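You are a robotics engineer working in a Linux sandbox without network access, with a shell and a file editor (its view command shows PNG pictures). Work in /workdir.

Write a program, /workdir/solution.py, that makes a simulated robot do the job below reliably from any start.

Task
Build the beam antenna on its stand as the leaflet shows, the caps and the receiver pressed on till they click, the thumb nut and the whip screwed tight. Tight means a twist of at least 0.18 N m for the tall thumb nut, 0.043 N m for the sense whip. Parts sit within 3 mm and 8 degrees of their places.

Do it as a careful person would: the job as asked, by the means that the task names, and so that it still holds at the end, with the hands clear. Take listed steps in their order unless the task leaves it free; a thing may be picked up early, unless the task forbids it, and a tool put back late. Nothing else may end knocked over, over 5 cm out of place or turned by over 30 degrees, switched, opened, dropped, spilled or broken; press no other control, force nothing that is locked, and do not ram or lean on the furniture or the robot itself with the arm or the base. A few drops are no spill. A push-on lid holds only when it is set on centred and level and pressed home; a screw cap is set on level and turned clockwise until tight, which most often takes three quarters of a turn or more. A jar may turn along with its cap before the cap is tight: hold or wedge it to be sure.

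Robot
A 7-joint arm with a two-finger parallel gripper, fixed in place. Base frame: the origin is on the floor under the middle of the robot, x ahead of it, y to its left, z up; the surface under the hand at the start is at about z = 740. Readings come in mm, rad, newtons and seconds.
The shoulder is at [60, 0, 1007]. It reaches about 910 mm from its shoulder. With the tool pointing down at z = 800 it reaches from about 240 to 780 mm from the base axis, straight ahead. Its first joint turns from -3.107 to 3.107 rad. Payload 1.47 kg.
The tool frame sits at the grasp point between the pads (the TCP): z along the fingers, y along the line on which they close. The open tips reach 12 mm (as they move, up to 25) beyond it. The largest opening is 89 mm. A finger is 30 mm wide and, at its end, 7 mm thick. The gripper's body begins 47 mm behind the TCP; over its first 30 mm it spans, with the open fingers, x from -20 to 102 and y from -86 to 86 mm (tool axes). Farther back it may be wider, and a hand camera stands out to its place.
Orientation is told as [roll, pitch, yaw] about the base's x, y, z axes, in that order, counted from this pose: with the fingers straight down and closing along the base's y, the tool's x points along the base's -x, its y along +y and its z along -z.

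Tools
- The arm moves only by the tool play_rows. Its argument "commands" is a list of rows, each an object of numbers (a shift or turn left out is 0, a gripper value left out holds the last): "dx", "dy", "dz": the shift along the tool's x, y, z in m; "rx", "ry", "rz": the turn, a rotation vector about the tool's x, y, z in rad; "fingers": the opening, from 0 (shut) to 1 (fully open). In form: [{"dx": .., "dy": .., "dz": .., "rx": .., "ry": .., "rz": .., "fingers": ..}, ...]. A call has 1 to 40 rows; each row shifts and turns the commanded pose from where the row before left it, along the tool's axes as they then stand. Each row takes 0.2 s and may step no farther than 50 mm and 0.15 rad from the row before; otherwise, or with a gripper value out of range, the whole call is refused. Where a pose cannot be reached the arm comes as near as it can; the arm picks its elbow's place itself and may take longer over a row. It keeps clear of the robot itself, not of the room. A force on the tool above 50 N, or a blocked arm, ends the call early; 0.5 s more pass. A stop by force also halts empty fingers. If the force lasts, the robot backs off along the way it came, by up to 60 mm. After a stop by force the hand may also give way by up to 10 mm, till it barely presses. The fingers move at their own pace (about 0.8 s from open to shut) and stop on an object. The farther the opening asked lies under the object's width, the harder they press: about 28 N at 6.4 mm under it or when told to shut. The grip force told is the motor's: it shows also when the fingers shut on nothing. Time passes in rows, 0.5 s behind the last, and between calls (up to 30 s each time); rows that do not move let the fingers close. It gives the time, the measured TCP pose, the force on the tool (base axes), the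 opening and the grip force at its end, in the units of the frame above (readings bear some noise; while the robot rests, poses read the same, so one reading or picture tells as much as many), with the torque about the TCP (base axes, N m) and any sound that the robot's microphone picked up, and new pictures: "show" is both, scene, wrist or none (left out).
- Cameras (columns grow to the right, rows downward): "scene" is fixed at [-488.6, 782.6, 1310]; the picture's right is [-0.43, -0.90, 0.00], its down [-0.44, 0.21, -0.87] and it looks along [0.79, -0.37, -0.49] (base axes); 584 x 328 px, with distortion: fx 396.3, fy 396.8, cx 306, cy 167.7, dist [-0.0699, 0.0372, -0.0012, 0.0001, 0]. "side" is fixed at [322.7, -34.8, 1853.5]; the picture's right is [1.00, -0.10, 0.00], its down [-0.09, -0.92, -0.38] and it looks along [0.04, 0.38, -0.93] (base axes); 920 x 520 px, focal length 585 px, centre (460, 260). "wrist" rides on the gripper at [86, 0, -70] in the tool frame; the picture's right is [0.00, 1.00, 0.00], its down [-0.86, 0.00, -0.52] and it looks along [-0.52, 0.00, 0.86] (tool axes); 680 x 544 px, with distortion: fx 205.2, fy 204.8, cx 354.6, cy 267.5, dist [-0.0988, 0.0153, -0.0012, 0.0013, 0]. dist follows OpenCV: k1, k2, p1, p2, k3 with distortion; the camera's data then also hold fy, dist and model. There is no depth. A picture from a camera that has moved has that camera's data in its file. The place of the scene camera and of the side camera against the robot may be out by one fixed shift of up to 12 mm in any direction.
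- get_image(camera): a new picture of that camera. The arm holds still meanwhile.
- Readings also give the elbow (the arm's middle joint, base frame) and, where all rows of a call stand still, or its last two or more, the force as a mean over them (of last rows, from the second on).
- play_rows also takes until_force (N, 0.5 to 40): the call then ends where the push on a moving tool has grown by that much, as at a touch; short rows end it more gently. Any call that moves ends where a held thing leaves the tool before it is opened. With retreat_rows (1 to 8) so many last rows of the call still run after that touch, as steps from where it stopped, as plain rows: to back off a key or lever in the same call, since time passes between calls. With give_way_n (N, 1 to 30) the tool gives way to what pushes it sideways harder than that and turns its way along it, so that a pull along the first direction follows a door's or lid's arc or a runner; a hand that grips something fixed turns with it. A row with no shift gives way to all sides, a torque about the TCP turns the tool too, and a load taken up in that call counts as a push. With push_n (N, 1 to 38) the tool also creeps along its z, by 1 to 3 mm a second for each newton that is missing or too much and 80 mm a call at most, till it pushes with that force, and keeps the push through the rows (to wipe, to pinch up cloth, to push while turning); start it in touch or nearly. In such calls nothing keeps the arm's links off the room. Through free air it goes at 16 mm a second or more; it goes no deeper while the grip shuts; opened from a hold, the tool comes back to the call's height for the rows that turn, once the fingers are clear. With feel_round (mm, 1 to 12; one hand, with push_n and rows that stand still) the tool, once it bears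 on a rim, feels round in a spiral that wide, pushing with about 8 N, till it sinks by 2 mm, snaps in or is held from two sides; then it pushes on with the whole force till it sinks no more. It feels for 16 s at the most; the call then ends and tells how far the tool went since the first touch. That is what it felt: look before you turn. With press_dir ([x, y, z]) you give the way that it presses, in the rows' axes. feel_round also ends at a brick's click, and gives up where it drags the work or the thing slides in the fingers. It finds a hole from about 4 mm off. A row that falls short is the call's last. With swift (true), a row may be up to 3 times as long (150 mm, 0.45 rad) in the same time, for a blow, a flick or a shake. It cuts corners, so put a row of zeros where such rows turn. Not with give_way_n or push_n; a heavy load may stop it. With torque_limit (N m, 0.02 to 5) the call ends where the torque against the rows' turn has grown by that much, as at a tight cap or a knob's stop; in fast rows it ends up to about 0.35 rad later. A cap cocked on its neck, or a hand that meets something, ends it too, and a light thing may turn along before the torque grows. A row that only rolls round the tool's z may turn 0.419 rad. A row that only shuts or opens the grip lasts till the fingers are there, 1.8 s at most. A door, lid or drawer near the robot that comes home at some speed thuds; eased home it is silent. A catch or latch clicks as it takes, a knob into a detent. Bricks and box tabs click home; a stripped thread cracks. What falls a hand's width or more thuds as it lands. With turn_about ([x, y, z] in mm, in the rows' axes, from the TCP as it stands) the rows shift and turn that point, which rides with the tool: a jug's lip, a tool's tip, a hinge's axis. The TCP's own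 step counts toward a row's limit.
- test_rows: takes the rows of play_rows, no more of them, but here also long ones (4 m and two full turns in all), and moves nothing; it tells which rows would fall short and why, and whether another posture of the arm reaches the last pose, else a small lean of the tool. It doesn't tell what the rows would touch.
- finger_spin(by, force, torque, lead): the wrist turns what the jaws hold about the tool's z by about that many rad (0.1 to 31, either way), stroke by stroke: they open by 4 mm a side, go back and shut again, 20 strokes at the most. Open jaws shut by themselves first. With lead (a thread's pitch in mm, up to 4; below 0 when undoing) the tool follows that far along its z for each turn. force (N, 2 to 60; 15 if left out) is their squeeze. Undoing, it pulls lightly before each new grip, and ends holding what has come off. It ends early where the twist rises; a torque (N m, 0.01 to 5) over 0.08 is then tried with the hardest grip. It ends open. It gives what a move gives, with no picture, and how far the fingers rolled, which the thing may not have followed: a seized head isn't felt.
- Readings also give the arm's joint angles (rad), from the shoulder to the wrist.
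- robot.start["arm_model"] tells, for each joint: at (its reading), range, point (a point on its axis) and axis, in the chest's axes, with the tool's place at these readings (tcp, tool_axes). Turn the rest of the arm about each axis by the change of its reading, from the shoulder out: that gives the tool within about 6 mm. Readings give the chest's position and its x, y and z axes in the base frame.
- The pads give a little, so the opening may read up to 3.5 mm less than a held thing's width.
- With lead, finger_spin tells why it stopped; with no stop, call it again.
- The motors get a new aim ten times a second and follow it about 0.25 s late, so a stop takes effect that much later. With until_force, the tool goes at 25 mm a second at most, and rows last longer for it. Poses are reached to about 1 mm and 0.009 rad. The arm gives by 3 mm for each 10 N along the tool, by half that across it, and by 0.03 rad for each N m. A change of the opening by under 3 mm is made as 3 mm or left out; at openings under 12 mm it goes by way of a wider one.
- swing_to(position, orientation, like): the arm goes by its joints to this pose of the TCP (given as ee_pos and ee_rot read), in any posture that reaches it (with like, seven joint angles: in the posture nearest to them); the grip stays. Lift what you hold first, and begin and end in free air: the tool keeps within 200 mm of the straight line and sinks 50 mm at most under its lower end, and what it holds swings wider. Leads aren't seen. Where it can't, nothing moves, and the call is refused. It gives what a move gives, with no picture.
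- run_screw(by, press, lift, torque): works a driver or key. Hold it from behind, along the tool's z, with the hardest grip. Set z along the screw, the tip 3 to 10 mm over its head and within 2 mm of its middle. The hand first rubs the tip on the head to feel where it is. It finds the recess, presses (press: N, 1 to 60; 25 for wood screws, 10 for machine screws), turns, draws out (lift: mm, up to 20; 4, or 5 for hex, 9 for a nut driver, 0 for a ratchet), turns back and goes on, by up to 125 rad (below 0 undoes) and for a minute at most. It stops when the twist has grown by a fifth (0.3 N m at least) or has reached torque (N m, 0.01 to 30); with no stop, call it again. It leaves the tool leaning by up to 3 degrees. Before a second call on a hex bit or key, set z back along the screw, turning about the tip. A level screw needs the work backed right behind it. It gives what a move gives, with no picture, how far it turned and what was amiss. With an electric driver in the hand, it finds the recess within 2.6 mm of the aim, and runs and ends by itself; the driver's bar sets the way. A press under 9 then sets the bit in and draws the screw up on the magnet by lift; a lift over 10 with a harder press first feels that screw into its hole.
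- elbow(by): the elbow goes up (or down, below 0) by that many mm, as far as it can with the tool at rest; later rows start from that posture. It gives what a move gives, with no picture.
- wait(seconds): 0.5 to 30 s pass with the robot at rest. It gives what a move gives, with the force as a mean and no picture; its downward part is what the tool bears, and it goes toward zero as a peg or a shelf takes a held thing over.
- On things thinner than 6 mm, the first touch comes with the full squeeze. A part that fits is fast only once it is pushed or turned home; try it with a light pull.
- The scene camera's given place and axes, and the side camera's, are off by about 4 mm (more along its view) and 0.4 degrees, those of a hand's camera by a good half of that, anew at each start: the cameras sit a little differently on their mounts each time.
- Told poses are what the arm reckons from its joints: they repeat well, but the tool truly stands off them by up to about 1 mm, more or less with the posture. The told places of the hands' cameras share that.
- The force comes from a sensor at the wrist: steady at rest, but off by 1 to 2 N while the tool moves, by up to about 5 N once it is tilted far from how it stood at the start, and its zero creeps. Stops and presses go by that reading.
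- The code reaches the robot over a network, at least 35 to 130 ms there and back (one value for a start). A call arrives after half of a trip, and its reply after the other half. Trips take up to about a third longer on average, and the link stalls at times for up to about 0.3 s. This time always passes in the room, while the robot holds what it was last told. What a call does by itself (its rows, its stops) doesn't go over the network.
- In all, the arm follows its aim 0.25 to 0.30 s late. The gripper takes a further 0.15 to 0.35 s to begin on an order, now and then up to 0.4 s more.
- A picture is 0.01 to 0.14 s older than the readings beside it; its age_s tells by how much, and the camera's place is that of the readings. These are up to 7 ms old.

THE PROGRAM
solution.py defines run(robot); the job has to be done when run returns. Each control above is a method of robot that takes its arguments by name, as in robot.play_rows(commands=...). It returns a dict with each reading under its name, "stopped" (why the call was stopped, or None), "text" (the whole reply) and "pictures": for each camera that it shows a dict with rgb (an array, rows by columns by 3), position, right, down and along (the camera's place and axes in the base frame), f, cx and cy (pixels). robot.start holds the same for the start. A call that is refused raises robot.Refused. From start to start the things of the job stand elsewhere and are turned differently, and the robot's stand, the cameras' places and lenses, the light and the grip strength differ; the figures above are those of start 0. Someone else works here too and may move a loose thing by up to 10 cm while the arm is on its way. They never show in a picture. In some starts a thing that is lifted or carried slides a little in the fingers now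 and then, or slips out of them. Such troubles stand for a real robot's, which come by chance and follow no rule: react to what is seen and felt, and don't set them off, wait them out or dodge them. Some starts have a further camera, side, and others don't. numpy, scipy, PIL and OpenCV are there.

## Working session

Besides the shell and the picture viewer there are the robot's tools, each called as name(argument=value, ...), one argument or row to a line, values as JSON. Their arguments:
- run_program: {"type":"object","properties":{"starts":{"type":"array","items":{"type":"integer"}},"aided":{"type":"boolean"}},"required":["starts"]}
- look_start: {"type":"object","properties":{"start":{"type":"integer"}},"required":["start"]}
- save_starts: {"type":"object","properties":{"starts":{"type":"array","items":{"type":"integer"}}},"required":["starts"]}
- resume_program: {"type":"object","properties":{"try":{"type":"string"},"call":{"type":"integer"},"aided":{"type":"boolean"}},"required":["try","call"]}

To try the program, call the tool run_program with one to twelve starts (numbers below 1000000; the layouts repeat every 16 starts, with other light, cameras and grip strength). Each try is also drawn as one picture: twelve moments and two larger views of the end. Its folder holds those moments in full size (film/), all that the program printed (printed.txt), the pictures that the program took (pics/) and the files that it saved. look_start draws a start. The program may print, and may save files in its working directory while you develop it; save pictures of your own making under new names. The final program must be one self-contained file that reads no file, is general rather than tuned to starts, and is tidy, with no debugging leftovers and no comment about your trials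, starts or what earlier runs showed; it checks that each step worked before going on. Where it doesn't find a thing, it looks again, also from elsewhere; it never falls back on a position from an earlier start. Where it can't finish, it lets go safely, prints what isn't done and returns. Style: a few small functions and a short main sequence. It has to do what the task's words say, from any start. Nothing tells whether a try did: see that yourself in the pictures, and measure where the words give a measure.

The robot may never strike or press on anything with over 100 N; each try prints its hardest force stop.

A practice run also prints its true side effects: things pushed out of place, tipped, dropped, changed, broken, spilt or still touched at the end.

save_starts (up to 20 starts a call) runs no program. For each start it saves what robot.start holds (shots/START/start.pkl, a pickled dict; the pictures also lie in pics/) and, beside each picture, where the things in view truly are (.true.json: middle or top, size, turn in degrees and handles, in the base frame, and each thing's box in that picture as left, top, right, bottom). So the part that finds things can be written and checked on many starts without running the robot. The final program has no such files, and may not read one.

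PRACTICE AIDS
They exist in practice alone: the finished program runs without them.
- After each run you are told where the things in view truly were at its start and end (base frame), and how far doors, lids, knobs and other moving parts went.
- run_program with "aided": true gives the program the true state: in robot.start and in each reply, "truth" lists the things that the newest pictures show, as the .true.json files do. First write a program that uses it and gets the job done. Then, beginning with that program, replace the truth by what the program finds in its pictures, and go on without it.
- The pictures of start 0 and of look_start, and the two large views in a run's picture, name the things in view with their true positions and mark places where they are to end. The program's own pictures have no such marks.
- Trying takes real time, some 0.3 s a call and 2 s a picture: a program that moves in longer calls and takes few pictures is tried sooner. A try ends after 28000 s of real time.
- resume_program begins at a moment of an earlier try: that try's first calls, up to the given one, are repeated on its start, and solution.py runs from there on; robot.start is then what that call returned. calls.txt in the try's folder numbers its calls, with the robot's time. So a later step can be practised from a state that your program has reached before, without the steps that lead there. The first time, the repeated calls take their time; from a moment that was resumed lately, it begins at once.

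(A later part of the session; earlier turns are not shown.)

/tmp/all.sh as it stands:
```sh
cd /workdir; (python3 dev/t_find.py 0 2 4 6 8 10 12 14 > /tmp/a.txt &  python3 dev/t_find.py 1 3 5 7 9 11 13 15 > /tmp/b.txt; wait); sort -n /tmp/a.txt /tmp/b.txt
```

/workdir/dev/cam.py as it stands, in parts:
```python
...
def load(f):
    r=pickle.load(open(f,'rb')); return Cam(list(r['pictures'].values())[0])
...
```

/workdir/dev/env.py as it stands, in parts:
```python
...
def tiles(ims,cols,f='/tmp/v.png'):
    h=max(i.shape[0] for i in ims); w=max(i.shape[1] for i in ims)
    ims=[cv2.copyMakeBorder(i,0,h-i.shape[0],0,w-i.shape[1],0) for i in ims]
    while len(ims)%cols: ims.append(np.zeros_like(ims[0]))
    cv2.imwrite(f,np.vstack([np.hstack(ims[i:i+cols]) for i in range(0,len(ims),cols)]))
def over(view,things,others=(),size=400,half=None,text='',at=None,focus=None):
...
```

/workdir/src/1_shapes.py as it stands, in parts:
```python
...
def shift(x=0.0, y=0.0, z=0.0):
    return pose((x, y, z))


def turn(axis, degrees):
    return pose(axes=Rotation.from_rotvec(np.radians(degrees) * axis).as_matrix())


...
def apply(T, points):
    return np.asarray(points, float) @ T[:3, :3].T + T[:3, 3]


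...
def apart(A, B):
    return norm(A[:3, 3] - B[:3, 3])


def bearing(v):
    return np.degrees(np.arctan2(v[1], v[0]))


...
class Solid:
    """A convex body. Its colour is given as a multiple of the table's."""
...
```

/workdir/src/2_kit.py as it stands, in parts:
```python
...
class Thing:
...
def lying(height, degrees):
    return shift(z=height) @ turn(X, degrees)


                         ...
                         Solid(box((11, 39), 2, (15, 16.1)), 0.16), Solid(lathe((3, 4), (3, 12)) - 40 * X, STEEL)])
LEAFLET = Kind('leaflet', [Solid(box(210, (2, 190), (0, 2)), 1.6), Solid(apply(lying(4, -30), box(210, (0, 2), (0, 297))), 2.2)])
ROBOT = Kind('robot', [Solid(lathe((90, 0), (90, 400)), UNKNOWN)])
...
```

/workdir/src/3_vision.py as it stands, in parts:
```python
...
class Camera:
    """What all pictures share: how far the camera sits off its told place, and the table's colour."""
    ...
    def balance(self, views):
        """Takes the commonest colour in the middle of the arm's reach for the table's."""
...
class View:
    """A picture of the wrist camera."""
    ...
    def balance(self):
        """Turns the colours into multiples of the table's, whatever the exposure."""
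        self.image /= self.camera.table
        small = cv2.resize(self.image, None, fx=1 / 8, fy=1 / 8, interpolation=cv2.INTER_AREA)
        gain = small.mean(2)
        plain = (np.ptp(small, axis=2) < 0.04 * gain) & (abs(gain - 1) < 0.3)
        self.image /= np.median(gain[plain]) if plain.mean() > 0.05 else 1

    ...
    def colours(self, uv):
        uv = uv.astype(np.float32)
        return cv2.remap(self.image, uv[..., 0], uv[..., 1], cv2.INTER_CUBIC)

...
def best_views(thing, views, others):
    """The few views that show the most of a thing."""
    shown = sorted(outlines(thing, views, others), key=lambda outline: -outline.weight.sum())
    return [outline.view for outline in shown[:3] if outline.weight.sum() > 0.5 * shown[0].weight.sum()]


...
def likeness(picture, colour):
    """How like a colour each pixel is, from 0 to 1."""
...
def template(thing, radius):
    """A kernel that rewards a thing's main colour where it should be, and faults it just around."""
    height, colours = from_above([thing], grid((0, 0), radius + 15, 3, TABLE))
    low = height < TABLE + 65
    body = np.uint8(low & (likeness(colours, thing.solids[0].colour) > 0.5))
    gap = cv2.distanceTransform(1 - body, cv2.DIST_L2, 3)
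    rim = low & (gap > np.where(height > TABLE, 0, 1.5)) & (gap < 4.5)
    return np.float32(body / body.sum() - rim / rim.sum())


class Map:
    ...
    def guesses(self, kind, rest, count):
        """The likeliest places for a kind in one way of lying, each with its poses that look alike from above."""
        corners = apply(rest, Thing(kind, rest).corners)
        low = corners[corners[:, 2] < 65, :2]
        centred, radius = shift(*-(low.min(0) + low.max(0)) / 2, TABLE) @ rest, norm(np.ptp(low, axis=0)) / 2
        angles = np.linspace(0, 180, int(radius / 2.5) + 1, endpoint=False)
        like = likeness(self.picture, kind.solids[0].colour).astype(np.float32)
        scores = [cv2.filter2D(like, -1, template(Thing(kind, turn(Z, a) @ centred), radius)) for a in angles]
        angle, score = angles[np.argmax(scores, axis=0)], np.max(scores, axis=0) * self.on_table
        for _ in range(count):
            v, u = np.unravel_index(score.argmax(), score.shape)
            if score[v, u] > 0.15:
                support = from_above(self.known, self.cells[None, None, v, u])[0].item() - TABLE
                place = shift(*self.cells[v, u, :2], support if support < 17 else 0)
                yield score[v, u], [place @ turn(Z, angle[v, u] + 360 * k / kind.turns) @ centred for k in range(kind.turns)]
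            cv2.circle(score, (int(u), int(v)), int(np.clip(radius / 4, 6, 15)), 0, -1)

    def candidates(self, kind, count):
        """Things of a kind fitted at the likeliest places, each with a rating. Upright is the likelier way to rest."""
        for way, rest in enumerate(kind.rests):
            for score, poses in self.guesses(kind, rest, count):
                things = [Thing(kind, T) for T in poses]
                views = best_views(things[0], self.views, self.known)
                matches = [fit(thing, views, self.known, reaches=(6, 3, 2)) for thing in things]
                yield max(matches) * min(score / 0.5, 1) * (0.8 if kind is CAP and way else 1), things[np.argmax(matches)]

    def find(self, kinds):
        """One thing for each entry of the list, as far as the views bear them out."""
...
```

View /tmp/v.png

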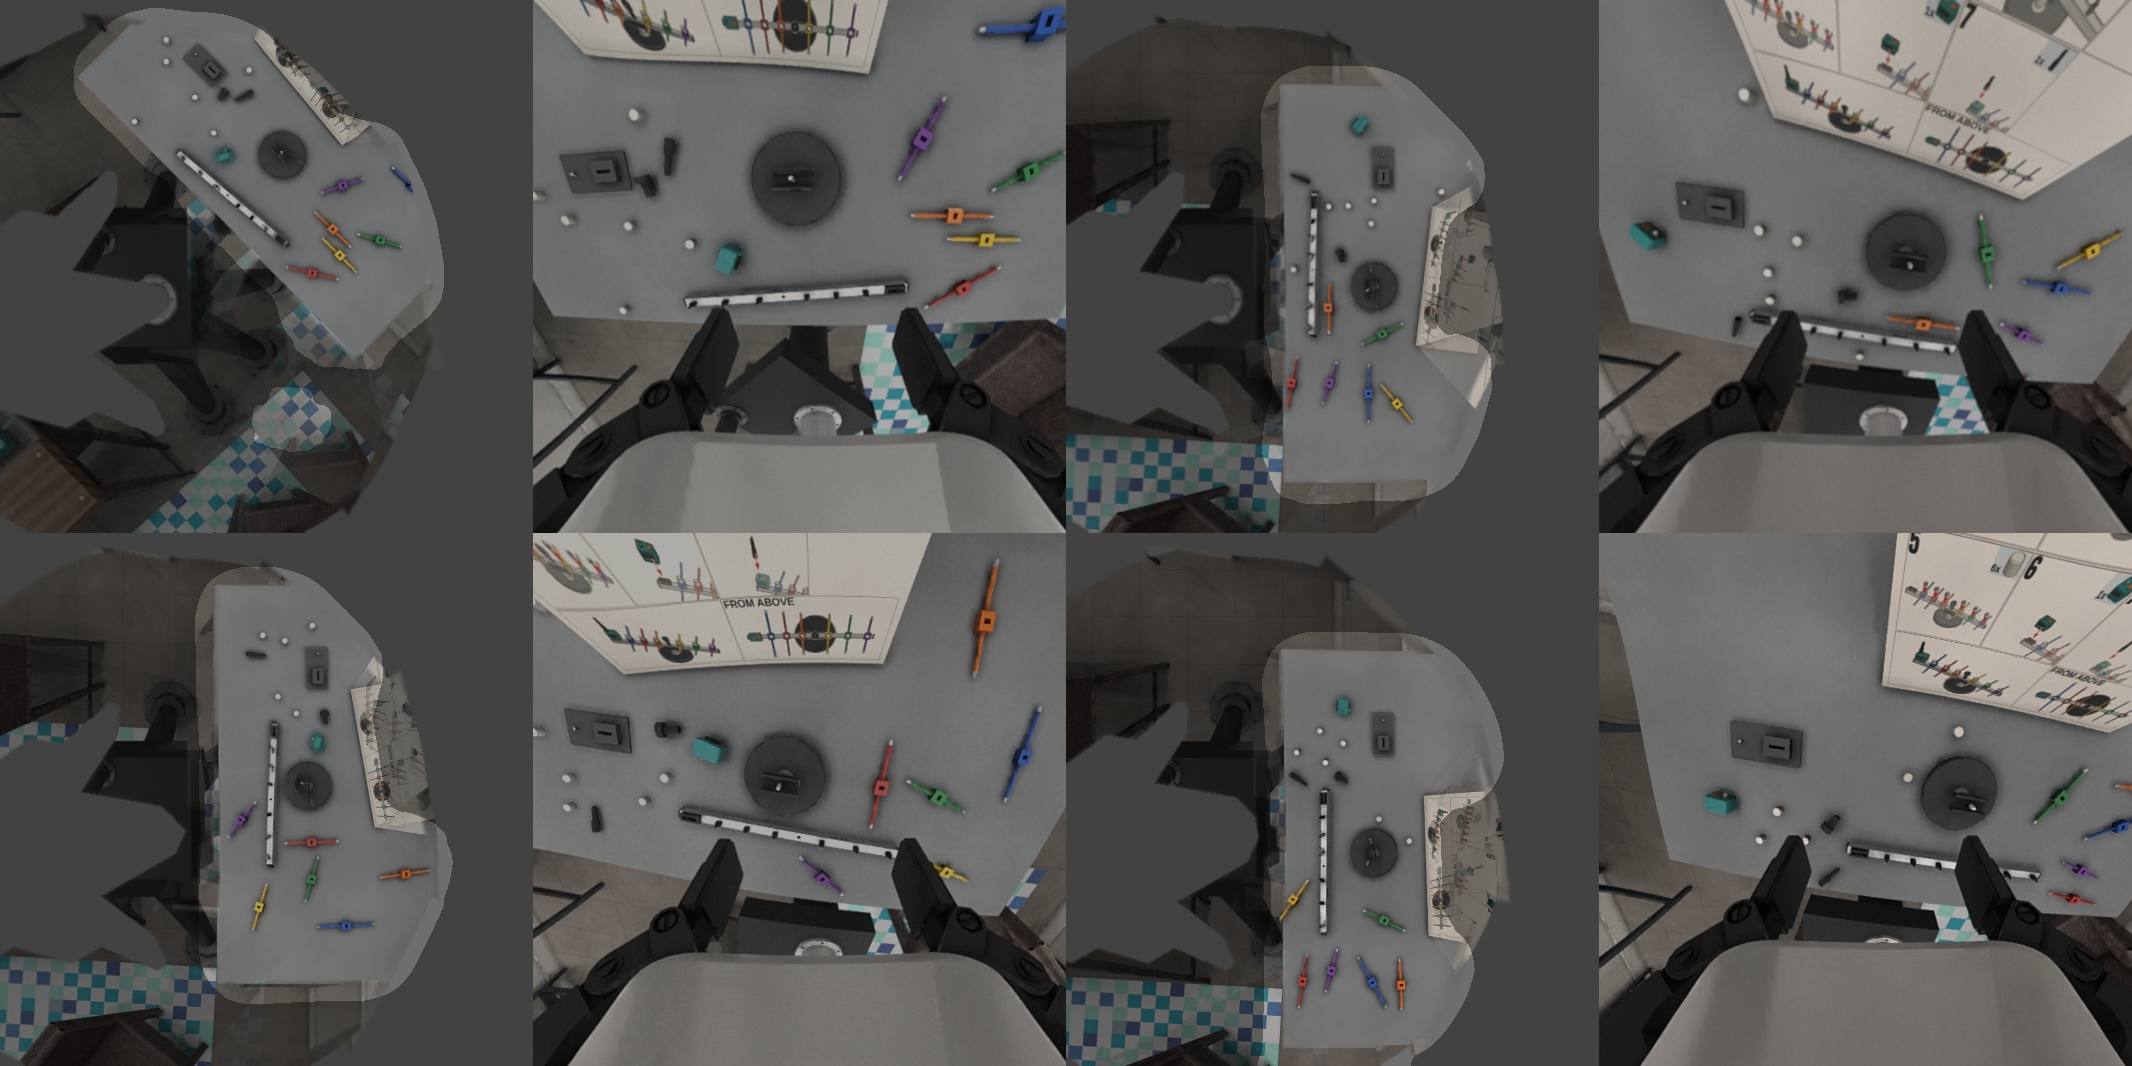

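```bash
cd /workdir && cat > /tmp/m.py <<'E'
exec(open('/workdir/dev/env.py').read())
ims=[]
for s in range(16):
    d=pickle.load(open(f'/workdir/data/survey{s}.pkl','rb'))[1:]
    cam=Camera(); views=[View(cam,r) for r in d]; cam.balance(views); cam.offset=pickle.load(open(f'data/offset{s}.pkl','rb'))
    m=Map(views,(400,100),800,[])
    k=pickle.load(open(f'/workdir/data/found{s}.pkl','rb')); st=[T for n,T in k if n=='stand'][0]
    r=norm(m.cells[...,:2]-st[:2,3],axis=2); far=norm(m.cells[...,:2],axis=2)>norm(st[:2,3])+100
    P=m.picture[(r<260)&far]; P=P[P.mean(1)>1.3]
    base=np.median(m.picture[(r<60)&(r>45)],axis=0)
    out=''
    if s in (8,12,1):
        for sc,poses in m.guesses(STAND,np.eye(4),1):
            th=[Thing(STAND,T) for T in poses]; vs=best_views(th[0],views,[])
            out=(sc,apart(poses[0],st),len(vs),np.array([fit(t,vs,[],reaches=(6,3,2)) for t in th]))
    print(s,np.percentile(P,70,axis=0),base,out)
E
python3 /tmp/m.py
```

```text
0 [1.5  1.46 1.39] [0.49 0.5  0.51] 
1 [1.54 1.47 1.39] [0.47 0.47 0.48] (np.float32(0.5572333), np.float64(6.165985575288717), 3, array([0.46, 0.65, 0.49, 0.5 , 0.45, 0.49, 0.51, 0.6 , 0.64, 0.51, 0.45, 0.47, 0.49]))
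2 [1.62 1.55 1.48] [0.48 0.48 0.49] 
3 [1.53 1.48 1.43] [0.49 0.5  0.51] 
4 [1.55 1.48 1.4 ] [0.49 0.48 0.49] 
5 [1.58 1.5  1.41] [0.49 0.49 0.49] 
6 [1.52 1.49 1.42] [0.49 0.49 0.51] 
7 [1.52 1.48 1.37] [0.48 0.49 0.49] 
8 [1.54 1.49 1.41] [0.48 0.48 0.49] (np.float32(0.5177766), np.float64(10.075444346572684), 3, array([0.3 , 0.22, 0.2 , 0.19, 0.34, 0.36, 0.38, 0.24, 0.19, 0.19, 0.2 , 0.39, 0.32]))
9 [1.53 1.49 1.41] [0.49 0.49 0.49] 
10 [1.49 1.44 1.38] [0.49 0.49 0.5 ] 
11 [1.52 1.46 1.39] [0.48 0.48 0.49] 
12 [1.65 1.57 1.47] [0.46 0.46 0.47] (np.float32(0.49817625), np.float64(10.38605202966849), 3, array([0.5 , 0.53, 0.65, 0.46, 0.46, 0.45, 0.46, 0.53, 0.64, 0.56, 0.46, 0.44, 0.48]))
13 [1.53 1.46 1.39] [0.49 0.48 0.5 ] 
14 [1.51 1.45 1.38] [0.47 0.48 0.49] 
15 [1.55 1.49 1.42] [0.48 0.48 0.49] 
```

```bash
cd /workdir && cat > dev/sub.py <<'E'
def sub(f,a,b):
    f='/workdir/src/'+f if '/' not in f else f
    t=open(f).read(); assert t.count(a)==1,(f,a,t.count(a)); open(f,'w').write(t.replace(a,b))
E
python3 - <<'E'
exec(open('dev/sub.py').read())
sub('2_kit.py',"[Solid(box(210, (2, 190), (0, 2)), 1.6), Solid(apply(lying(4, -30), box(210, (0, 2), (0, 297))), 2.2)])","[Solid(apply(lying(4, -30), box(210, (0, 2), (0, 297))), 2.1)])")
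f='3_vision.py'
sub(f,'''    """A kernel that rewards a thing's main colour where it should be, and faults it just around."""''','''    """A thing's main colour from above, and a kernel that rewards it where it should be and faults it just around."""''')
sub(f,'''    low = height < TABLE + 65
    body = np.uint8(low & (likeness(colours, thing.solids[0].colour) > 0.5))''','''    low, main = height < TABLE + 65, np.median(colours[height > TABLE], axis=0)
    body = np.uint8(low & (likeness(colours, main) > 0.5))''')
sub(f,"return np.float32(body / body.sum() - rim / rim.sum())","return main, np.float32(body / body.sum() - rim / rim.sum())")
sub(f,'''        like = likeness(self.picture, kind.solids[0].colour).astype(np.float32)
        scores = [cv2.filter2D(like, -1, template(Thing(kind, turn(Z, a) @ centred), radius)) for a in angles]
''','''        colours, kernels = zip(*[template(Thing(kind, turn(Z, a) @ centred), radius) for a in angles])
        like = likeness(self.picture, colours[0]).astype(np.float32)
        scores = [cv2.filter2D(like, -1, kernel) for kernel in kernels]
''')
sub(f,"reaches=(6, 3, 2)) for thing","reaches=(10, 6, 3, 2)) for thing")
E
bash /tmp/all.sh
```

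```text
 0 sta:57/10 boo:76/0 hol:60/14 lea:X/5 blu:X/21 red:74/0 ora:76/0 yel:82/0 gre:73/0 pur:62/0 rec:60/7 cap:54/18!4(n6,l1) thu:66/14 whi:79/35 27s
 1 sta:64/0 boo:59/0 hol:52/11 lea:X/7 blu:70/0 red:68/0 ora:69/0 yel:72/0 gre:68/0 pur:60/0 rec:51/8 cap:76/27(n6,l0) thu:47/0!6 whi:83/10 28s
 2 sta:59/15 boo:44/0 hol:62/0 lea:X/20 blu:79/0 red:75/0 ora:70/0 yel:74/0 gre:65/0 pur:64/0 rec:55/4 cap:74/20(n6,l0) thu:61/19 whi:81/25 25s
 3 sta:53/0 boo:64/0 hol:57/0 lea:X/3 blu:69/0 red:74/0 ora:71/0 yel:77/0 gre:66/0 pur:59/0 rec:48/6 cap:68/15(n6,l0) thu:71/12 whi:85/40 28s
 4 sta:57/13 boo:71/0 hol:66/18 lea:X/12 blu:66/0 red:69/0 ora:65/0 yel:73/0 gre:64/0 pur:48/2 rec:57/3 cap:75/25(n6,l0) thu:47/0!5 whi:70/23 32s
 5 sta:66/10 boo:83/0 hol:54/14 lea:X/13 blu:74/0 red:80/0 ora:58/0 yel:82/0 gre:66/0 pur:69/0 rec:53/6 cap:80/23(n6,l0) thu:78/0 whi:76/24 25s
 6 sta:55/6 boo:81/0 hol:56/13 lea:X/14 blu:63/0 red:79/0 ora:78/0 yel:85/0 gre:68/0 pur:74/0 rec:41/9 cap:68/12(n6,l0) thu:78/15 whi:82/37 22s
 7 sta:55/2 boo:80/0 hol:68/10 lea:X/18 blu:78/0 red:78/0 ora:77/0 yel:70/0 gre:73/6 pur:66/0 rec:49/10!4 cap:79/18(n6,l0) thu:80/17 whi:84/22 24s
 8 sta:61/16 boo:74/0 hol:67/19 lea:X/14 blu:75/0 red:77/0 ora:69/6 yel:82/0 gre:70/0 pur:62/0 rec:66/0 cap:74/20(n5,l0) thu:76/12 whi:81/19 21s
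 9 sta:57/0 boo:78/0 hol:54/0 lea:X/14 blu:75/0 red:79/0 ora:71/6 yel:74/7 gre:69/0 pur:74/0 rec:61/6 cap:80/23(n6,l0) thu:66/0 whi:86/30 25s
10 sta:52/12 boo:84/0 hol:53/6 lea:X/10 blu:74/0 red:75/0 ora:74/0 yel:82/0 gre:72/0 pur:66/0 rec:68/9 cap:73/14(n6,l0) thu:78/0 whi:84/1 25s
11 sta:63/11 boo:77/0 hol:59/16 lea:X/5 blu:72/0 red:73/0 ora:72/0 yel:82/0 gre:72/0 pur:70/0 rec:58/5 cap:78/17(n6,l0) thu:82/0 whi:88/10 31s
12 sta:63/0 boo:80/0 hol:52/0 lea:X/20 blu:71/0 red:74/0 ora:75/0 yel:74/0 gre:62/0 pur:78/0 rec:65/5 cap:81/23(n6,l0) thu:74/16 whi:90/10 25s
13 sta:56/13 boo:55/0 hol:65/16 lea:X/13 blu:65/0 red:73/0 ora:61/0 yel:70/0 gre:62/5 pur:68/0 rec:56/5 cap:75/7(n6,l0) thu:54/24 whi:81/22 24s
14 sta:62/6 boo:64/0 hol:38/13 lea:X/4 blu:66/0 red:70/0 ora:72/0 yel:70/0 gre:55/6 pur:63/0 rec:39/6 cap:59/24(n6,l0) thu:64/17 whi:79/30 30s
15 sta:59/15 boo:73/0 hol:58/0 lea:36/3 blu:78/0 red:81/0 ora:73/0 yel:79/0 gre:51/0 pur:69/0 rec:60/0 cap:83/25(n6,l0) thu:59/21 whi:79/29 22s
```

```bash
cd /workdir && cat > /tmp/m.py <<'E'
exec(open('/workdir/dev/env.py').read())
ims=[]
for s in (0,1,2,12):
    d=pickle.load(open(f'/workdir/data/survey{s}.pkl','rb'))[1:]
    cam=Camera(); views=[View(cam,r) for r in d]; cam.balance(views); cam.offset=pickle.load(open(f'data/offset{s}.pkl','rb'))
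    m=Map(views,(400,100),800,[])
    col,ker=template(Thing(LEAFLET,shift(z=TABLE)),210); like=likeness(m.picture,col); print(col)
    im=cv2.cvtColor((like[::-1]*255*(0.5+0.5*m.on_table[::-1])).astype(np.uint8),cv2.COLOR_GRAY2BGR); ims.append(im)
    for sc,poses in m.guesses(LEAFLET,np.eye(4),1):
        th=[Thing(LEAFLET,T) for T in poses]; vs=best_views(th[0],views,[])
        r=[fit(t,vs,[],reaches=(10,6,3,2)) for t in th]; print(s,sc,len(vs),r,[(t.T[:3,3],bearing(t.T[:,1])) for t in th])
        t=max(th,key=lambda t:t.T[0,1]); v=min(views,key=lambda v:apart(v.T,t.T)); ims.append(over(v,[t],size=533))
tiles(ims,4)
E
python3 /tmp/m.py
```

```text
[1.49 1.49 1.49]
0 0.37942997 1 [np.float64(0.014516561431722114), np.float64(0.03470707355225119)] [(array([524.12, 649.7 , 740.07]), np.float64(-140.95525414556394)), (array([531.86, 646.37, 740.  ]), np.float64(41.885013724296144))]
[1.49 1.49 1.49]
1 0.37538683 2 [np.float64(0.09465850161162687), np.float64(0.023013441444480063)] [(array([ 730.84, -114.86,  740.21]), np.float64(105.11710985067062)), (array([ 726.73, -107.11,  740.06]), np.float64(-72.73532693921062))]
[1.49 1.49 1.49]
2 0.4635432 2 [np.float64(0.17819554357043685), np.float64(0.0971831924444562)] [(array([ 238.06, -638.61,  740.11]), np.float64(176.8220954873317)), (array([ 246.74, -630.43,  740.  ]), np.float64(-1.5451290921985354))]
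[1.49 1.49 1.49]
12 0.44269142 2 [np.float64(0.19508013680191857), np.float64(0.010273661817186074)] [(array([ 238.18, -638.03,  740.24]), np.float64(176.6861474436883)), (array([ 241.34, -631.04,  738.78]), np.float64(-2.6246275708139777))]
```

View /tmp/v.png

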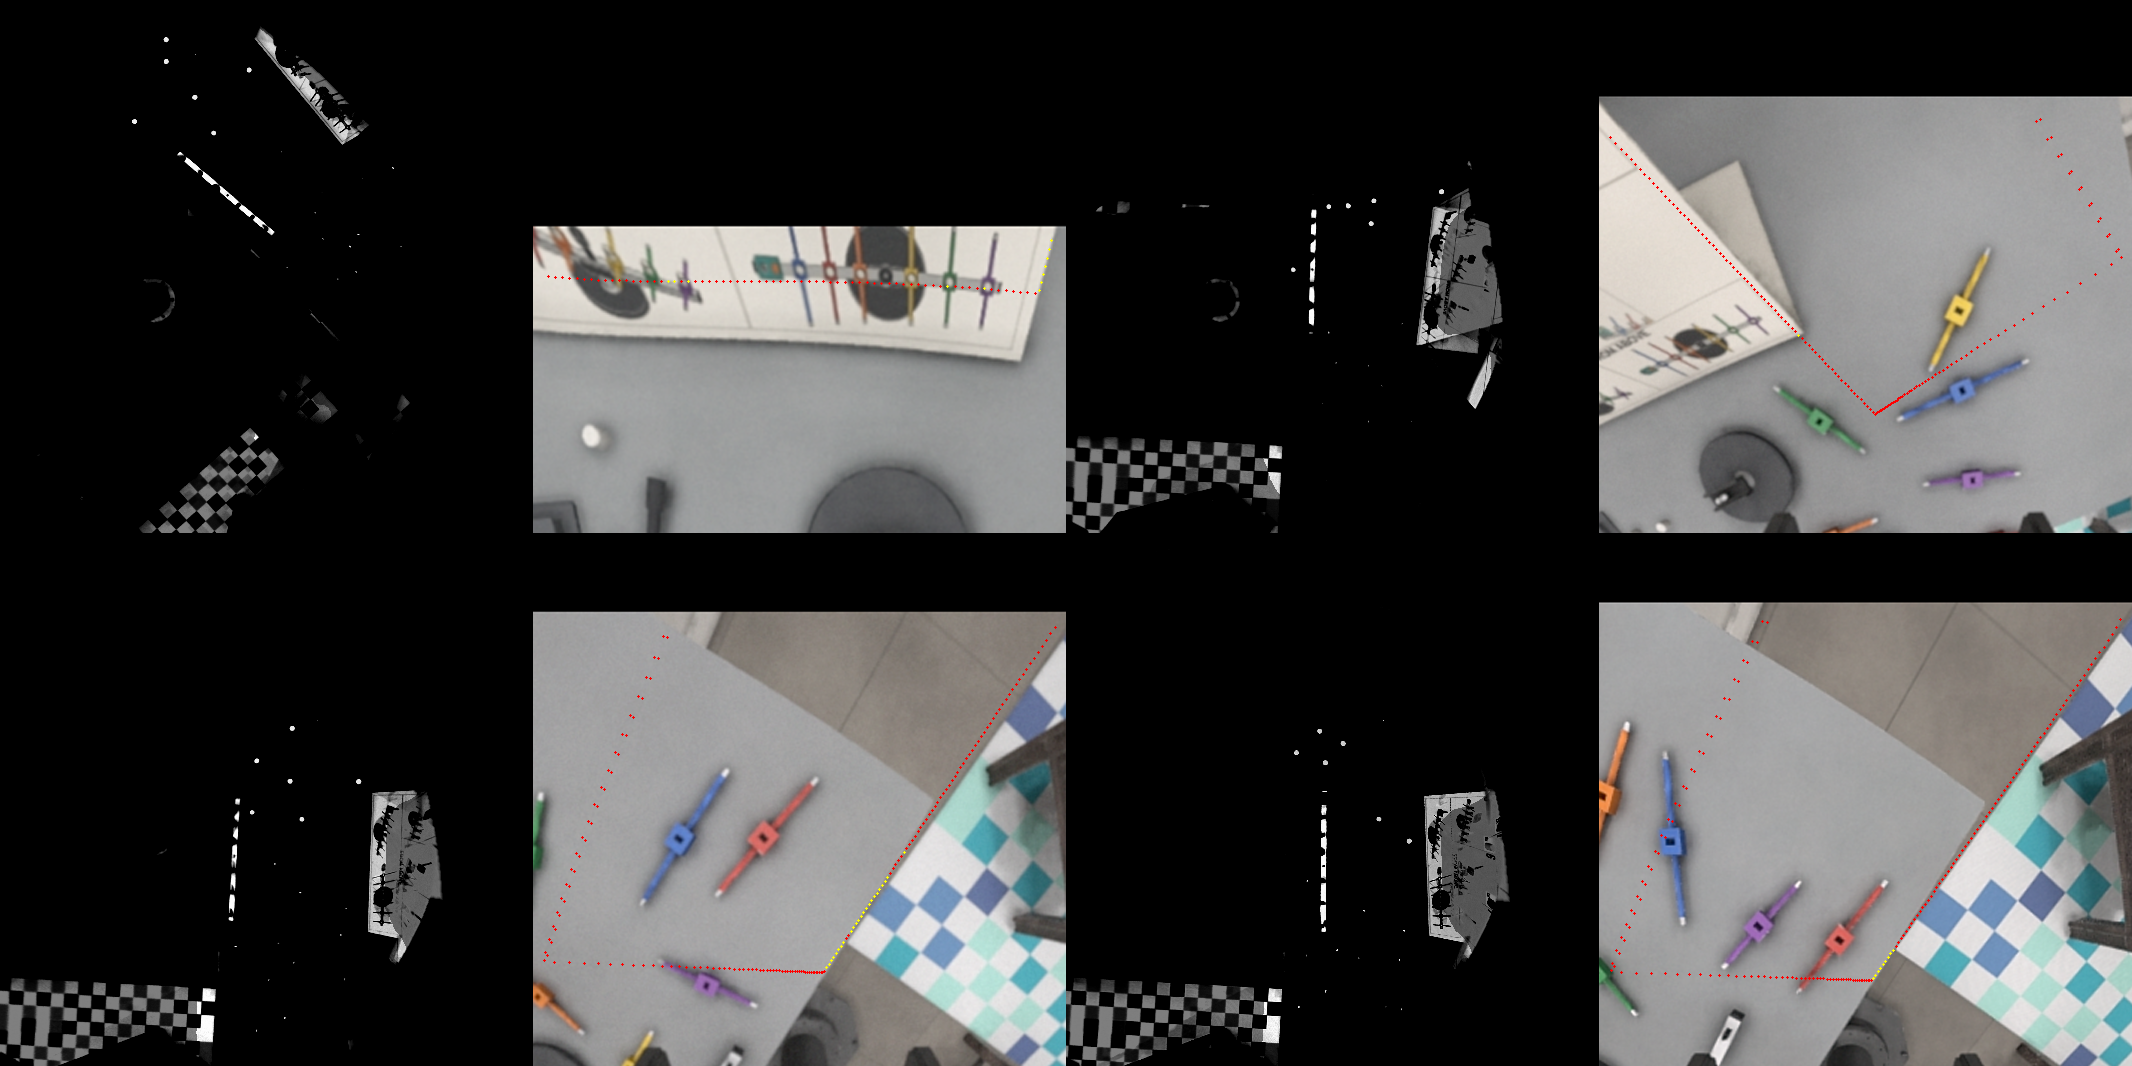

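```bash
cd /workdir && python3 - <<'E'
exec(open('dev/sub.py').read())
sub('2_kit.py',"box(210, (0, 2), (0, 297))), 2.1)])","box(210, (0, 2), (0, 297))), 2.1)],\n               (np.eye(4), turn(Z, 180)), turns=1)")
E
cat > /tmp/m.py <<'E'
exec(open('/workdir/dev/env.py').read())
ims=[]
for s in range(16):
    d=pickle.load(open(f'/workdir/data/survey{s}.pkl','rb'))[1:]
    cam=Camera(); views=[View(cam,r) for r in d]; cam.balance(views); cam.offset=pickle.load(open(f'data/offset{s}.pkl','rb'))
    m=Map(views,(400,100),800,[]); t0=time.time()
    c=sorted(m.candidates(LEAFLET,3),key=lambda e:-e[0]); t=c[0][1]
    k=pickle.load(open(f'/workdir/data/found{s}.pkl','rb')); st=[T for n,T in k if n=='stand'][0]
    print(s,np.array([e[0] for e in c]),t.T[:3,3],bearing(t.T[:,1]),t.T[:3,:3].T@(t.T[:3,3]-st[:3,3]),time.time()-t0)
    v=min(views,key=lambda v:apart(v.T,t.T)); ims.append(over(v,[t],size=400))
tiles(ims,4)
E
python3 /tmp/m.py
```

```text
0 [0.78 0.53 0.4  0.02 0.01 0.01] [496.13 627.05 740.35] 39.43399631310242 [-117.69  158.86    0.68] 4.762379169464111
1 [ 0.71  0.07  0.06  0.06  0.03 -0.  ] [676.47  71.63 740.05] -6.930749760723182 [-49.64 147.81  -0.62] 6.640584468841553
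2 [0.87 0.42 0.34 0.21 0.17 0.  ] [711.52 -88.59 740.55] -1.8949558689985484 [ 22.36 188.48   0.24] 5.618592977523804
3 [ 0.87  0.41  0.33  0.02  0.01 -0.  ] [544.96 475.12 740.75] 45.012104525724425 [ -9.92 147.18  -0.01] 6.023895263671875
4 [0.67 0.12 0.05 0.05 0.02 0.02] [665.76  48.14 739.88] -6.511800572894258 [-24.32 140.61  -0.95] 6.0394909381866455
5 [0.72 0.28 0.23 0.16 0.13 0.04] [665.49 103.79 741.43] 8.701283879686951 [-41.34 149.45   0.09] 7.82368540763855
6 [0.86 0.37 0.18 0.07 0.03 0.01] [524.67 509.72 740.93] 47.01807171257097 [ 56.64 155.19   0.26] 5.858102321624756
7 [0.76 0.31 0.23 0.18 0.16 0.15] [478.9  512.68 740.79] 50.15817925180236 [-20.92 130.6    0.4 ] 4.746302366256714
8 [0.85 0.32 0.28 0.16 0.14 0.14] [690.71 223.58 740.93] 9.862317362117183 [-53.1  178.31   0.5 ] 4.489579200744629
9 [0.81 0.4  0.34 0.16 0.14 0.  ] [621.89 451.27 740.74] 38.06429601882206 [-11.04 185.41  -0.46] 4.682443380355835
10 [0.71 0.49 0.37 0.24 0.02 0.02] [764.41 253.84 741.59] -7.02279081409588 [-85.71 180.94   1.74] 4.285786151885986
11 [0.77 0.25 0.08 0.06 0.06 0.01] [710.42  73.67 740.69] -7.032712418807428 [-55.6  180.69  -0.5 ] 4.967965602874756
12 [0.77 0.32 0.26 0.2  0.18 0.17] [683.1  -98.99 740.23] 2.1168251149839032 [ 45.5  158.13   0.1 ] 6.768340110778809
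13 [0.73 0.26 0.2  0.13 0.11 0.01] [688.52  35.61 740.86] 4.2642870515071465 [ 17.53 163.47  -0.74] 5.122923374176025
14 [0.72 0.11 0.05 0.04 0.03 0.03] [684.47  30.92 739.85] -4.654956309412797 [ -3.55 160.56  -1.15] 4.553470611572266
15 [0.88 0.42 0.33 0.15 0.08 0.08] [ 700.13 -100.41  740.83] -4.591687136888701 [-24.03 174.96   0.24] 4.2703447341918945
```

View /tmp/v.png

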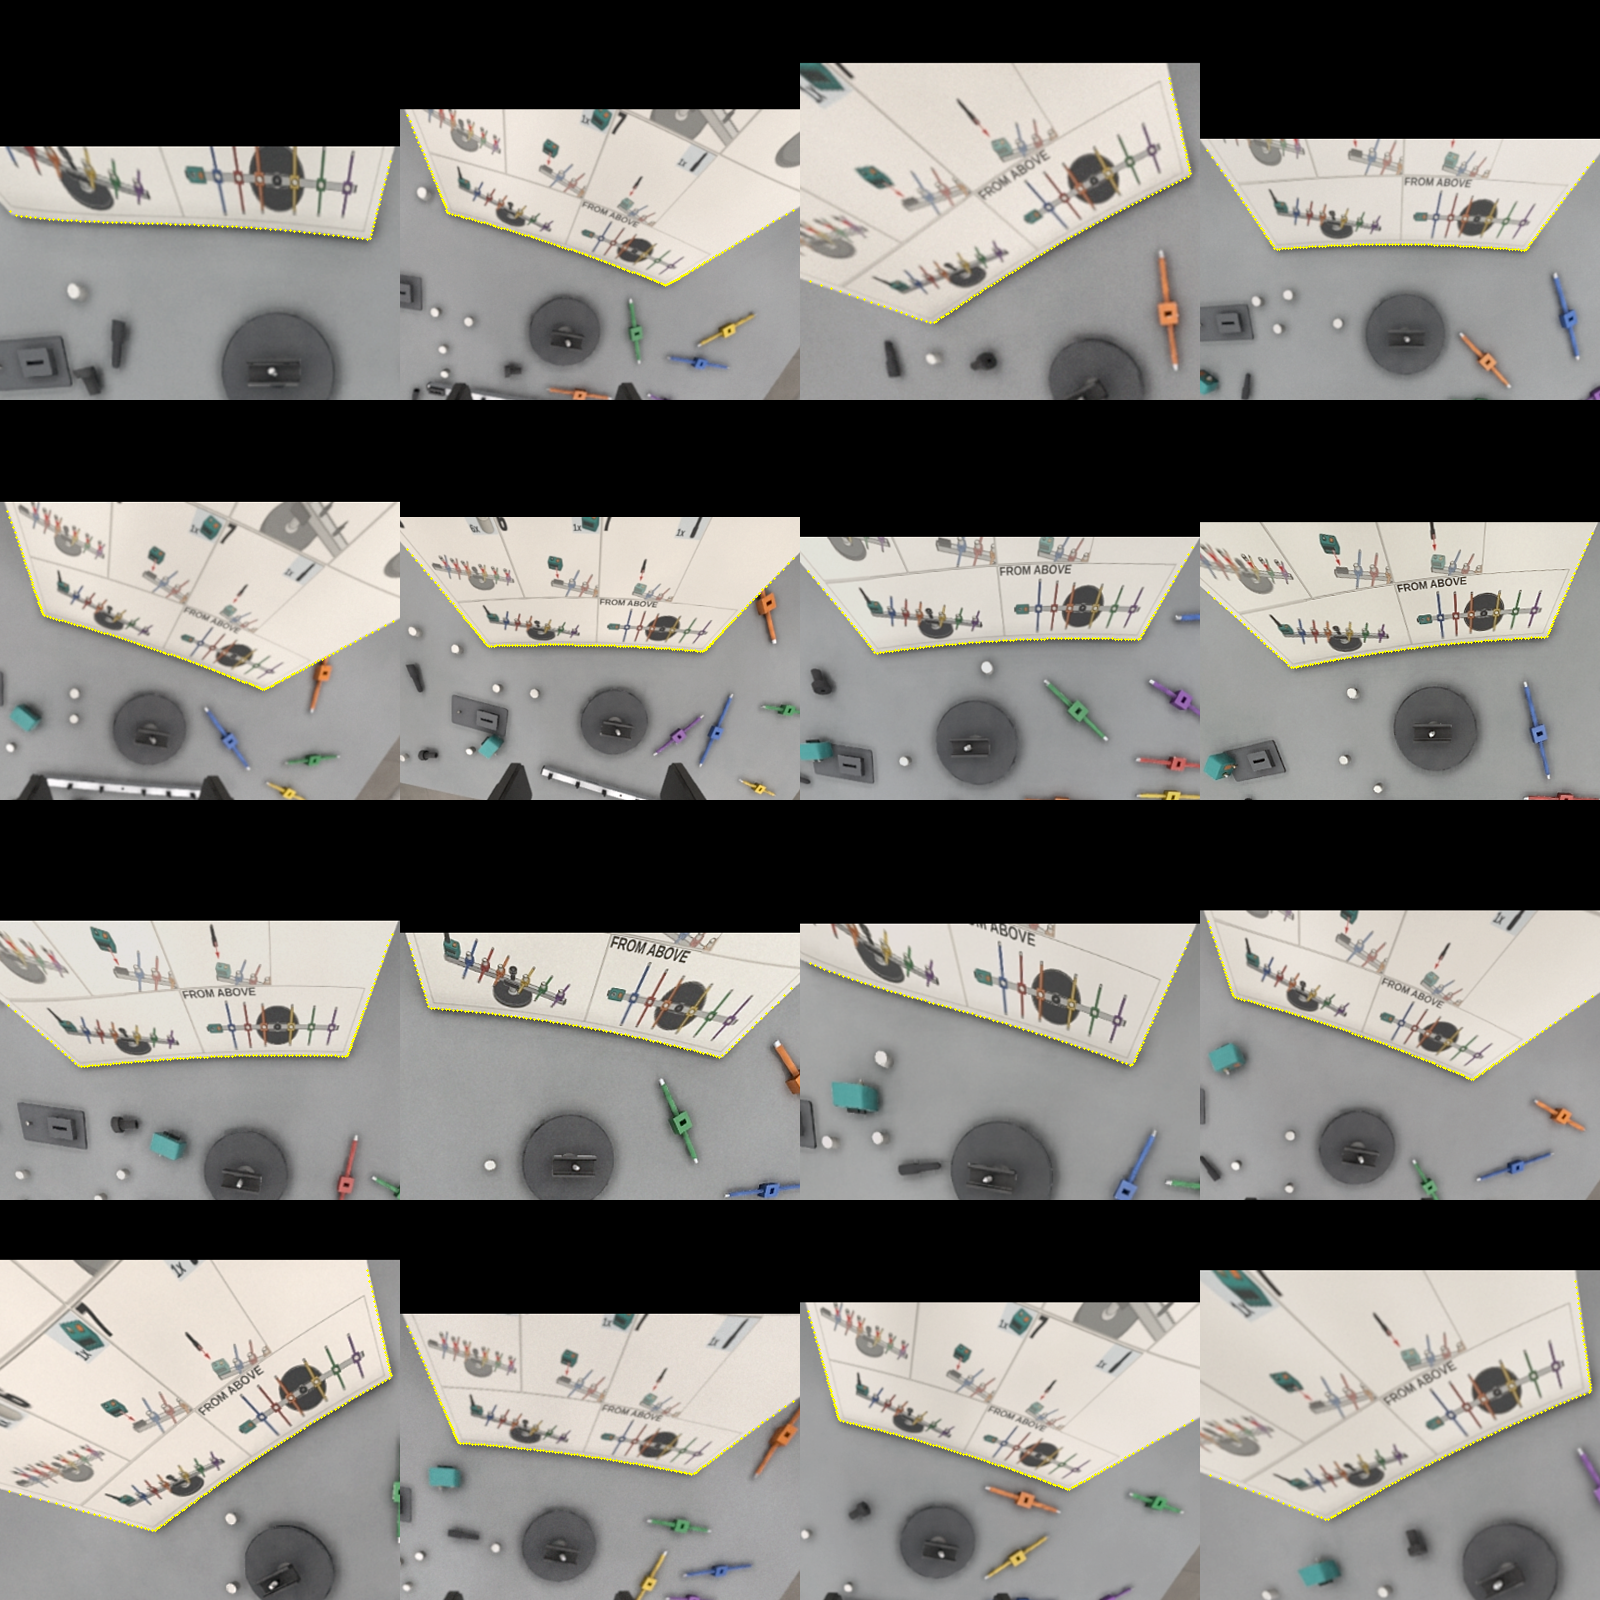

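```bash
cd /workdir
cat runs/0{1,2}*/printed.txt | grep -o -i "stopped[^|']\{0,200\}\|the held[^|]\{0,100\}\|heard[^|']\{0,60\}\|fingers rolled[^|']\{0,60\}" | sed 's/[0-9]\+/N/g' | sort | uniq -c | sort -rn | head -20; cat runs/012_start1/printed.txt runs/013_start1/printed.txt runs/025_start1/printed.txt | cut -c1-260 | head -70
```

```text
     12 stopped in row N: the force on the tool changed by as much as was asked; the commanded pose now lies on the row
     12 stopped in row N: the force on the tool changed by as much a
      9 fingers rolled: N.N
      4 stopped: the twist at the wrist rose to the torque asked for
      4 heard: snap
      2 stopped in row N: the force on the tool changed by as much 
swing [380.2 169.3 868. ] [1.  0.3 0.1] [0.0005 0.0044 0.0015] None [0.6, 0.1, -0.1] [0.471, -0.204, 0.016, 2.566, 0.007, 0.782, 0.129] 42.7
grip 46.6 [380.5, 169.6, 787.7] [-0.003, -0.002, -2.793] F [-0.17, -0.17, 0.21] T [0.04, -0.06, 0.0] o 25.1 27.4 None []
   truth nut [([380.0, 170.0, 758.0], -99.0, 0)]
lift 48.6 [380.9, 169.6, 898.0] [-0.003, -0.002, -2.793] F [0.0, -0.2, -0.3] T [0.04, 0.0, -0.01] o 25.1 28.0 None []
   truth nut [([522.0, 40.0, 838.0], -99.0, 0)]
down 53.7 [523.0, 39.7, 859.9] [-0.002, -0.002, -2.793] F [0.2, -0.4, 0.8] T [0.05, -0.04, -0.01] o 25.1 28.4 stopped in row 5: the force on the tool changed by as much as was asked; the commanded pose now lies on the row's line, as far along as the tool got [
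   truth nut [([523.0, 40.0, 829.0], -99.0, 0)]
feel 71.2 [521.5, 39.5, 860.0] [-0.005, 0.031, -2.786] F [0.59, 0.34, 5.69] T [0.05, -0.19, -0.02] o 25.1 27.7 None ['the tool went since the first touch: [-1.5, -0.3, 0.0]']
   truth nut [([522.0, 40.0, 830.0], -99.0, 1)]
spin 116.0 [522.2, 39.4, 857.8] [-0.009, -0.021, 0.922] F [-0.04, -0.08, 0.2] T [0.03, 0.01, -0.01] o 38.1 0.0 None ['fingers rolled: 12.008', 'strokes: 5']
   truth nut [([523.0, 40.0, 828.0], -66.0, 0)]
spin 167.4 [522.0, 38.6, 855.5] [-0.026, -0.009, 1.494] F [0.15, -0.15, 0.22] T [0.02, 0.01, 0.0] o 38.1 0.0 None ['fingers rolled: 12.008', 'strokes: 5']
   truth nut [([523.0, 40.0, 826.0], -32.0, 0)]
spin 219.7 [522.2, 39.7, 851.8] [-0.039, 0.008, 2.058] F [0.36, -0.06, 0.33] T [0.07, 0.0, 0.0] o 38.1 0.0 None ['fingers rolled: 12.008', 'strokes: 5']
   truth nut [([523.0, 40.0, 824.0], 1.0, 0)]
centre 220.7 [522.7, 38.4, 853.9] [-0.003, 0.002, 2.058] F [0.3, -0.5, 0.2] T [0.08, 0.04, -0.01] o 38.1 0.0 None []
[0.131, 0.136, -0.047, 2.227, 0.009, 0.773, 1.162]
time_s: 246.7
ee_pos: [522.7, 39.9, 854.2]
ee_rot: [0.004, 0.005, -2.543]
force: [0.1, -0.1, 0.1]
mean force: [0.1, 0.06, 0.04]
torque: [0.02, 0.01, -0.01]
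opening: 37.5
finger_force: 0.1
joint angles: [0.012, 0.136, 0.075, 2.229, -0.016, 0.771, -0.501]
elbow: [151.0, 5.1, 1289.8]
chest position: [0.1, 0.1, 1007.1]
chest axes: [[1.0, 0.0, 0.0], [0.0, 1.0, 0.0], [0.0, 0.0, 1.0]]
fingers rolled: 2.025
strokes: 4
stopped: the twist at the wrist rose to the torque asked for
   truth nut [([523.0, 40.0, 823.0], -131.0, 0)]
time_s: 259.5
ee_pos: [522.8, 40.0, 854.3]
ee_rot: [0.002, 0.005, -2.571]
force: [-0.3, -0.3, 0.5]
mean force: [-0.21, -0.24, 0.17]
torque: [0.05, -0.05, 0.0]
opening: 37.5
finger_force: 0.0
joint angles: [0.014, 0.136, 0.073, 2.229, -0.012, 0.773, -0.476]
elbow: [151.0, 5.1, 1289.8]
chest position: [0.1, 0.1, 1007.1]
chest axes: [[1.0, 0.0, 0.0], [0.0, 1.0, 0.0], [0.0, 0.0, 1.0]]
fingers rolled: 0.017
strokes: 2
stopped: the twist at the wrist rose to the torque asked for
   truth nut [([523.0, 40.0, 823.0], -132.0, 0)]
   truth boom [([522.0, 56.0, 809.0], -90.0, 0)]
swing [387.7 -24.9 898. ] [ 0.1 -0.2 -0.4] [-0.     -0.002   0.0014] None [-0.2, -0.2, 0.0] [-0.099, -0.393, 0.024, 2.637, 0.012, 0.894, 1.503] 265.5
down 268.0 [387.3, -24.7, 767.7] [0.0, 0.0, 1.555] F [-0.1, -0.3, 0.2] T [0.05, -0.02, 0.0] o 40.9 0.1 None []
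grip 269.5 [387.2, -24.7, 767.7] [0.0, 0.0, 1.555] F [-0.27, -0.48, -0.04] T [0.05, -0.03, 0.0] o 22.0 28.3 None []
lift 271.4 [386.9, -24.8, 888.4] [0.0, 0.0, 1.555] F [0.0, -0.3, -0.2] T [0.05, 0.0, -0.01] o 22.0 28.1 None []
   truth orange [([387.0, -24.0, 868.0], -1.0, 0)]
   truth orange [([522.0, 83.0, 838.0], 90.0, 0)]
down 278.5 [522.5, 83.7, 835.0] [0.0, 0.0, 3.136] F [-0.4, 0.0, 0.8] T [0.05, -0.04, 0.0] o 22.0 27.5 stopped in row 10: the force on the tool changed by as much as was asked; the commanded pose now lies on the row's line, as far along as the tool got ["stoppe
   truth orange [([522.0, 84.0, 813.0], 90.0, 0)]
   truth orange [([522.0, 84.0, 813.0], 90.0, 0)]
swing [ 548.3 -103.   898. ] [ 0.5 -0.7 -0.4] [0.0036 0.0018 0.0033] None [-0.5, -0.2, 0.5] [-0.147, 0.176, -0.066, 2.033, 0.017, 0.934, -0.691] 284.5
down 287.3 [551.9, -104.6, 789.4] [-0.014, -0.002, -2.672] F [-0.1, -0.5, 0.7] T [0.08, -0.06, -0.01] o 42.5 0.1 stopped in row 3: the force on the tool changed by as much as was asked; the commanded pose now lies on the row's line, as far along as the tool go
grip 288.9 [551.5, -104.3, 789.4] [-0.007, -0.004, -2.672] F [-0.23, -0.18, 0.46] T [0.03, -0.03, 0.0] o 0.0 17.4 None ['stops so far: 1, the hardest at 50 N']
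lift 290.8 [551.8, -105.5, 909.3] [-0.007, -0.004, -2.672] F [-0.2, 0.0, -0.2] T [0.02, -0.03, -0.01] o 0.0 17.0 None ['stops so far: 1, the hardest at 50 N']
   truth green [([549.0, -103.0, 747.0], -63.0, 0)]
   truth green [([549.0, -103.0, 747.0], -63.0, 0)]
down 296.1 [527.9, -71.0, 853.0] [-0.005, -0.004, -3.135] F [0.2, -0.2, -0.1] T [0.04, 0.02, 0.0] o 0.0 16.9 None ['stops so far: 1, the hardest at 50 N']
   truth green [([549.0, -103.0, 747.0], -63.0, 0)]
feel 313.5 [529.2, -67.1, 852.3] [-0.005, -0.007, -3.14] F [-3.28, -2.07, 8.18] T [0.0, 0.21, 0.01] o 0.0 17.3 None ['the tool went since the first touch: [1.3, 4.1, 0.2]', 'stops so far: 1, the hardest at 50 N']
   truth green [([549.0, -103.0, 747.0], -63.0, 0)]
   truth green [([549.0, -103.0, 747.0], -63.0, 0)]
```

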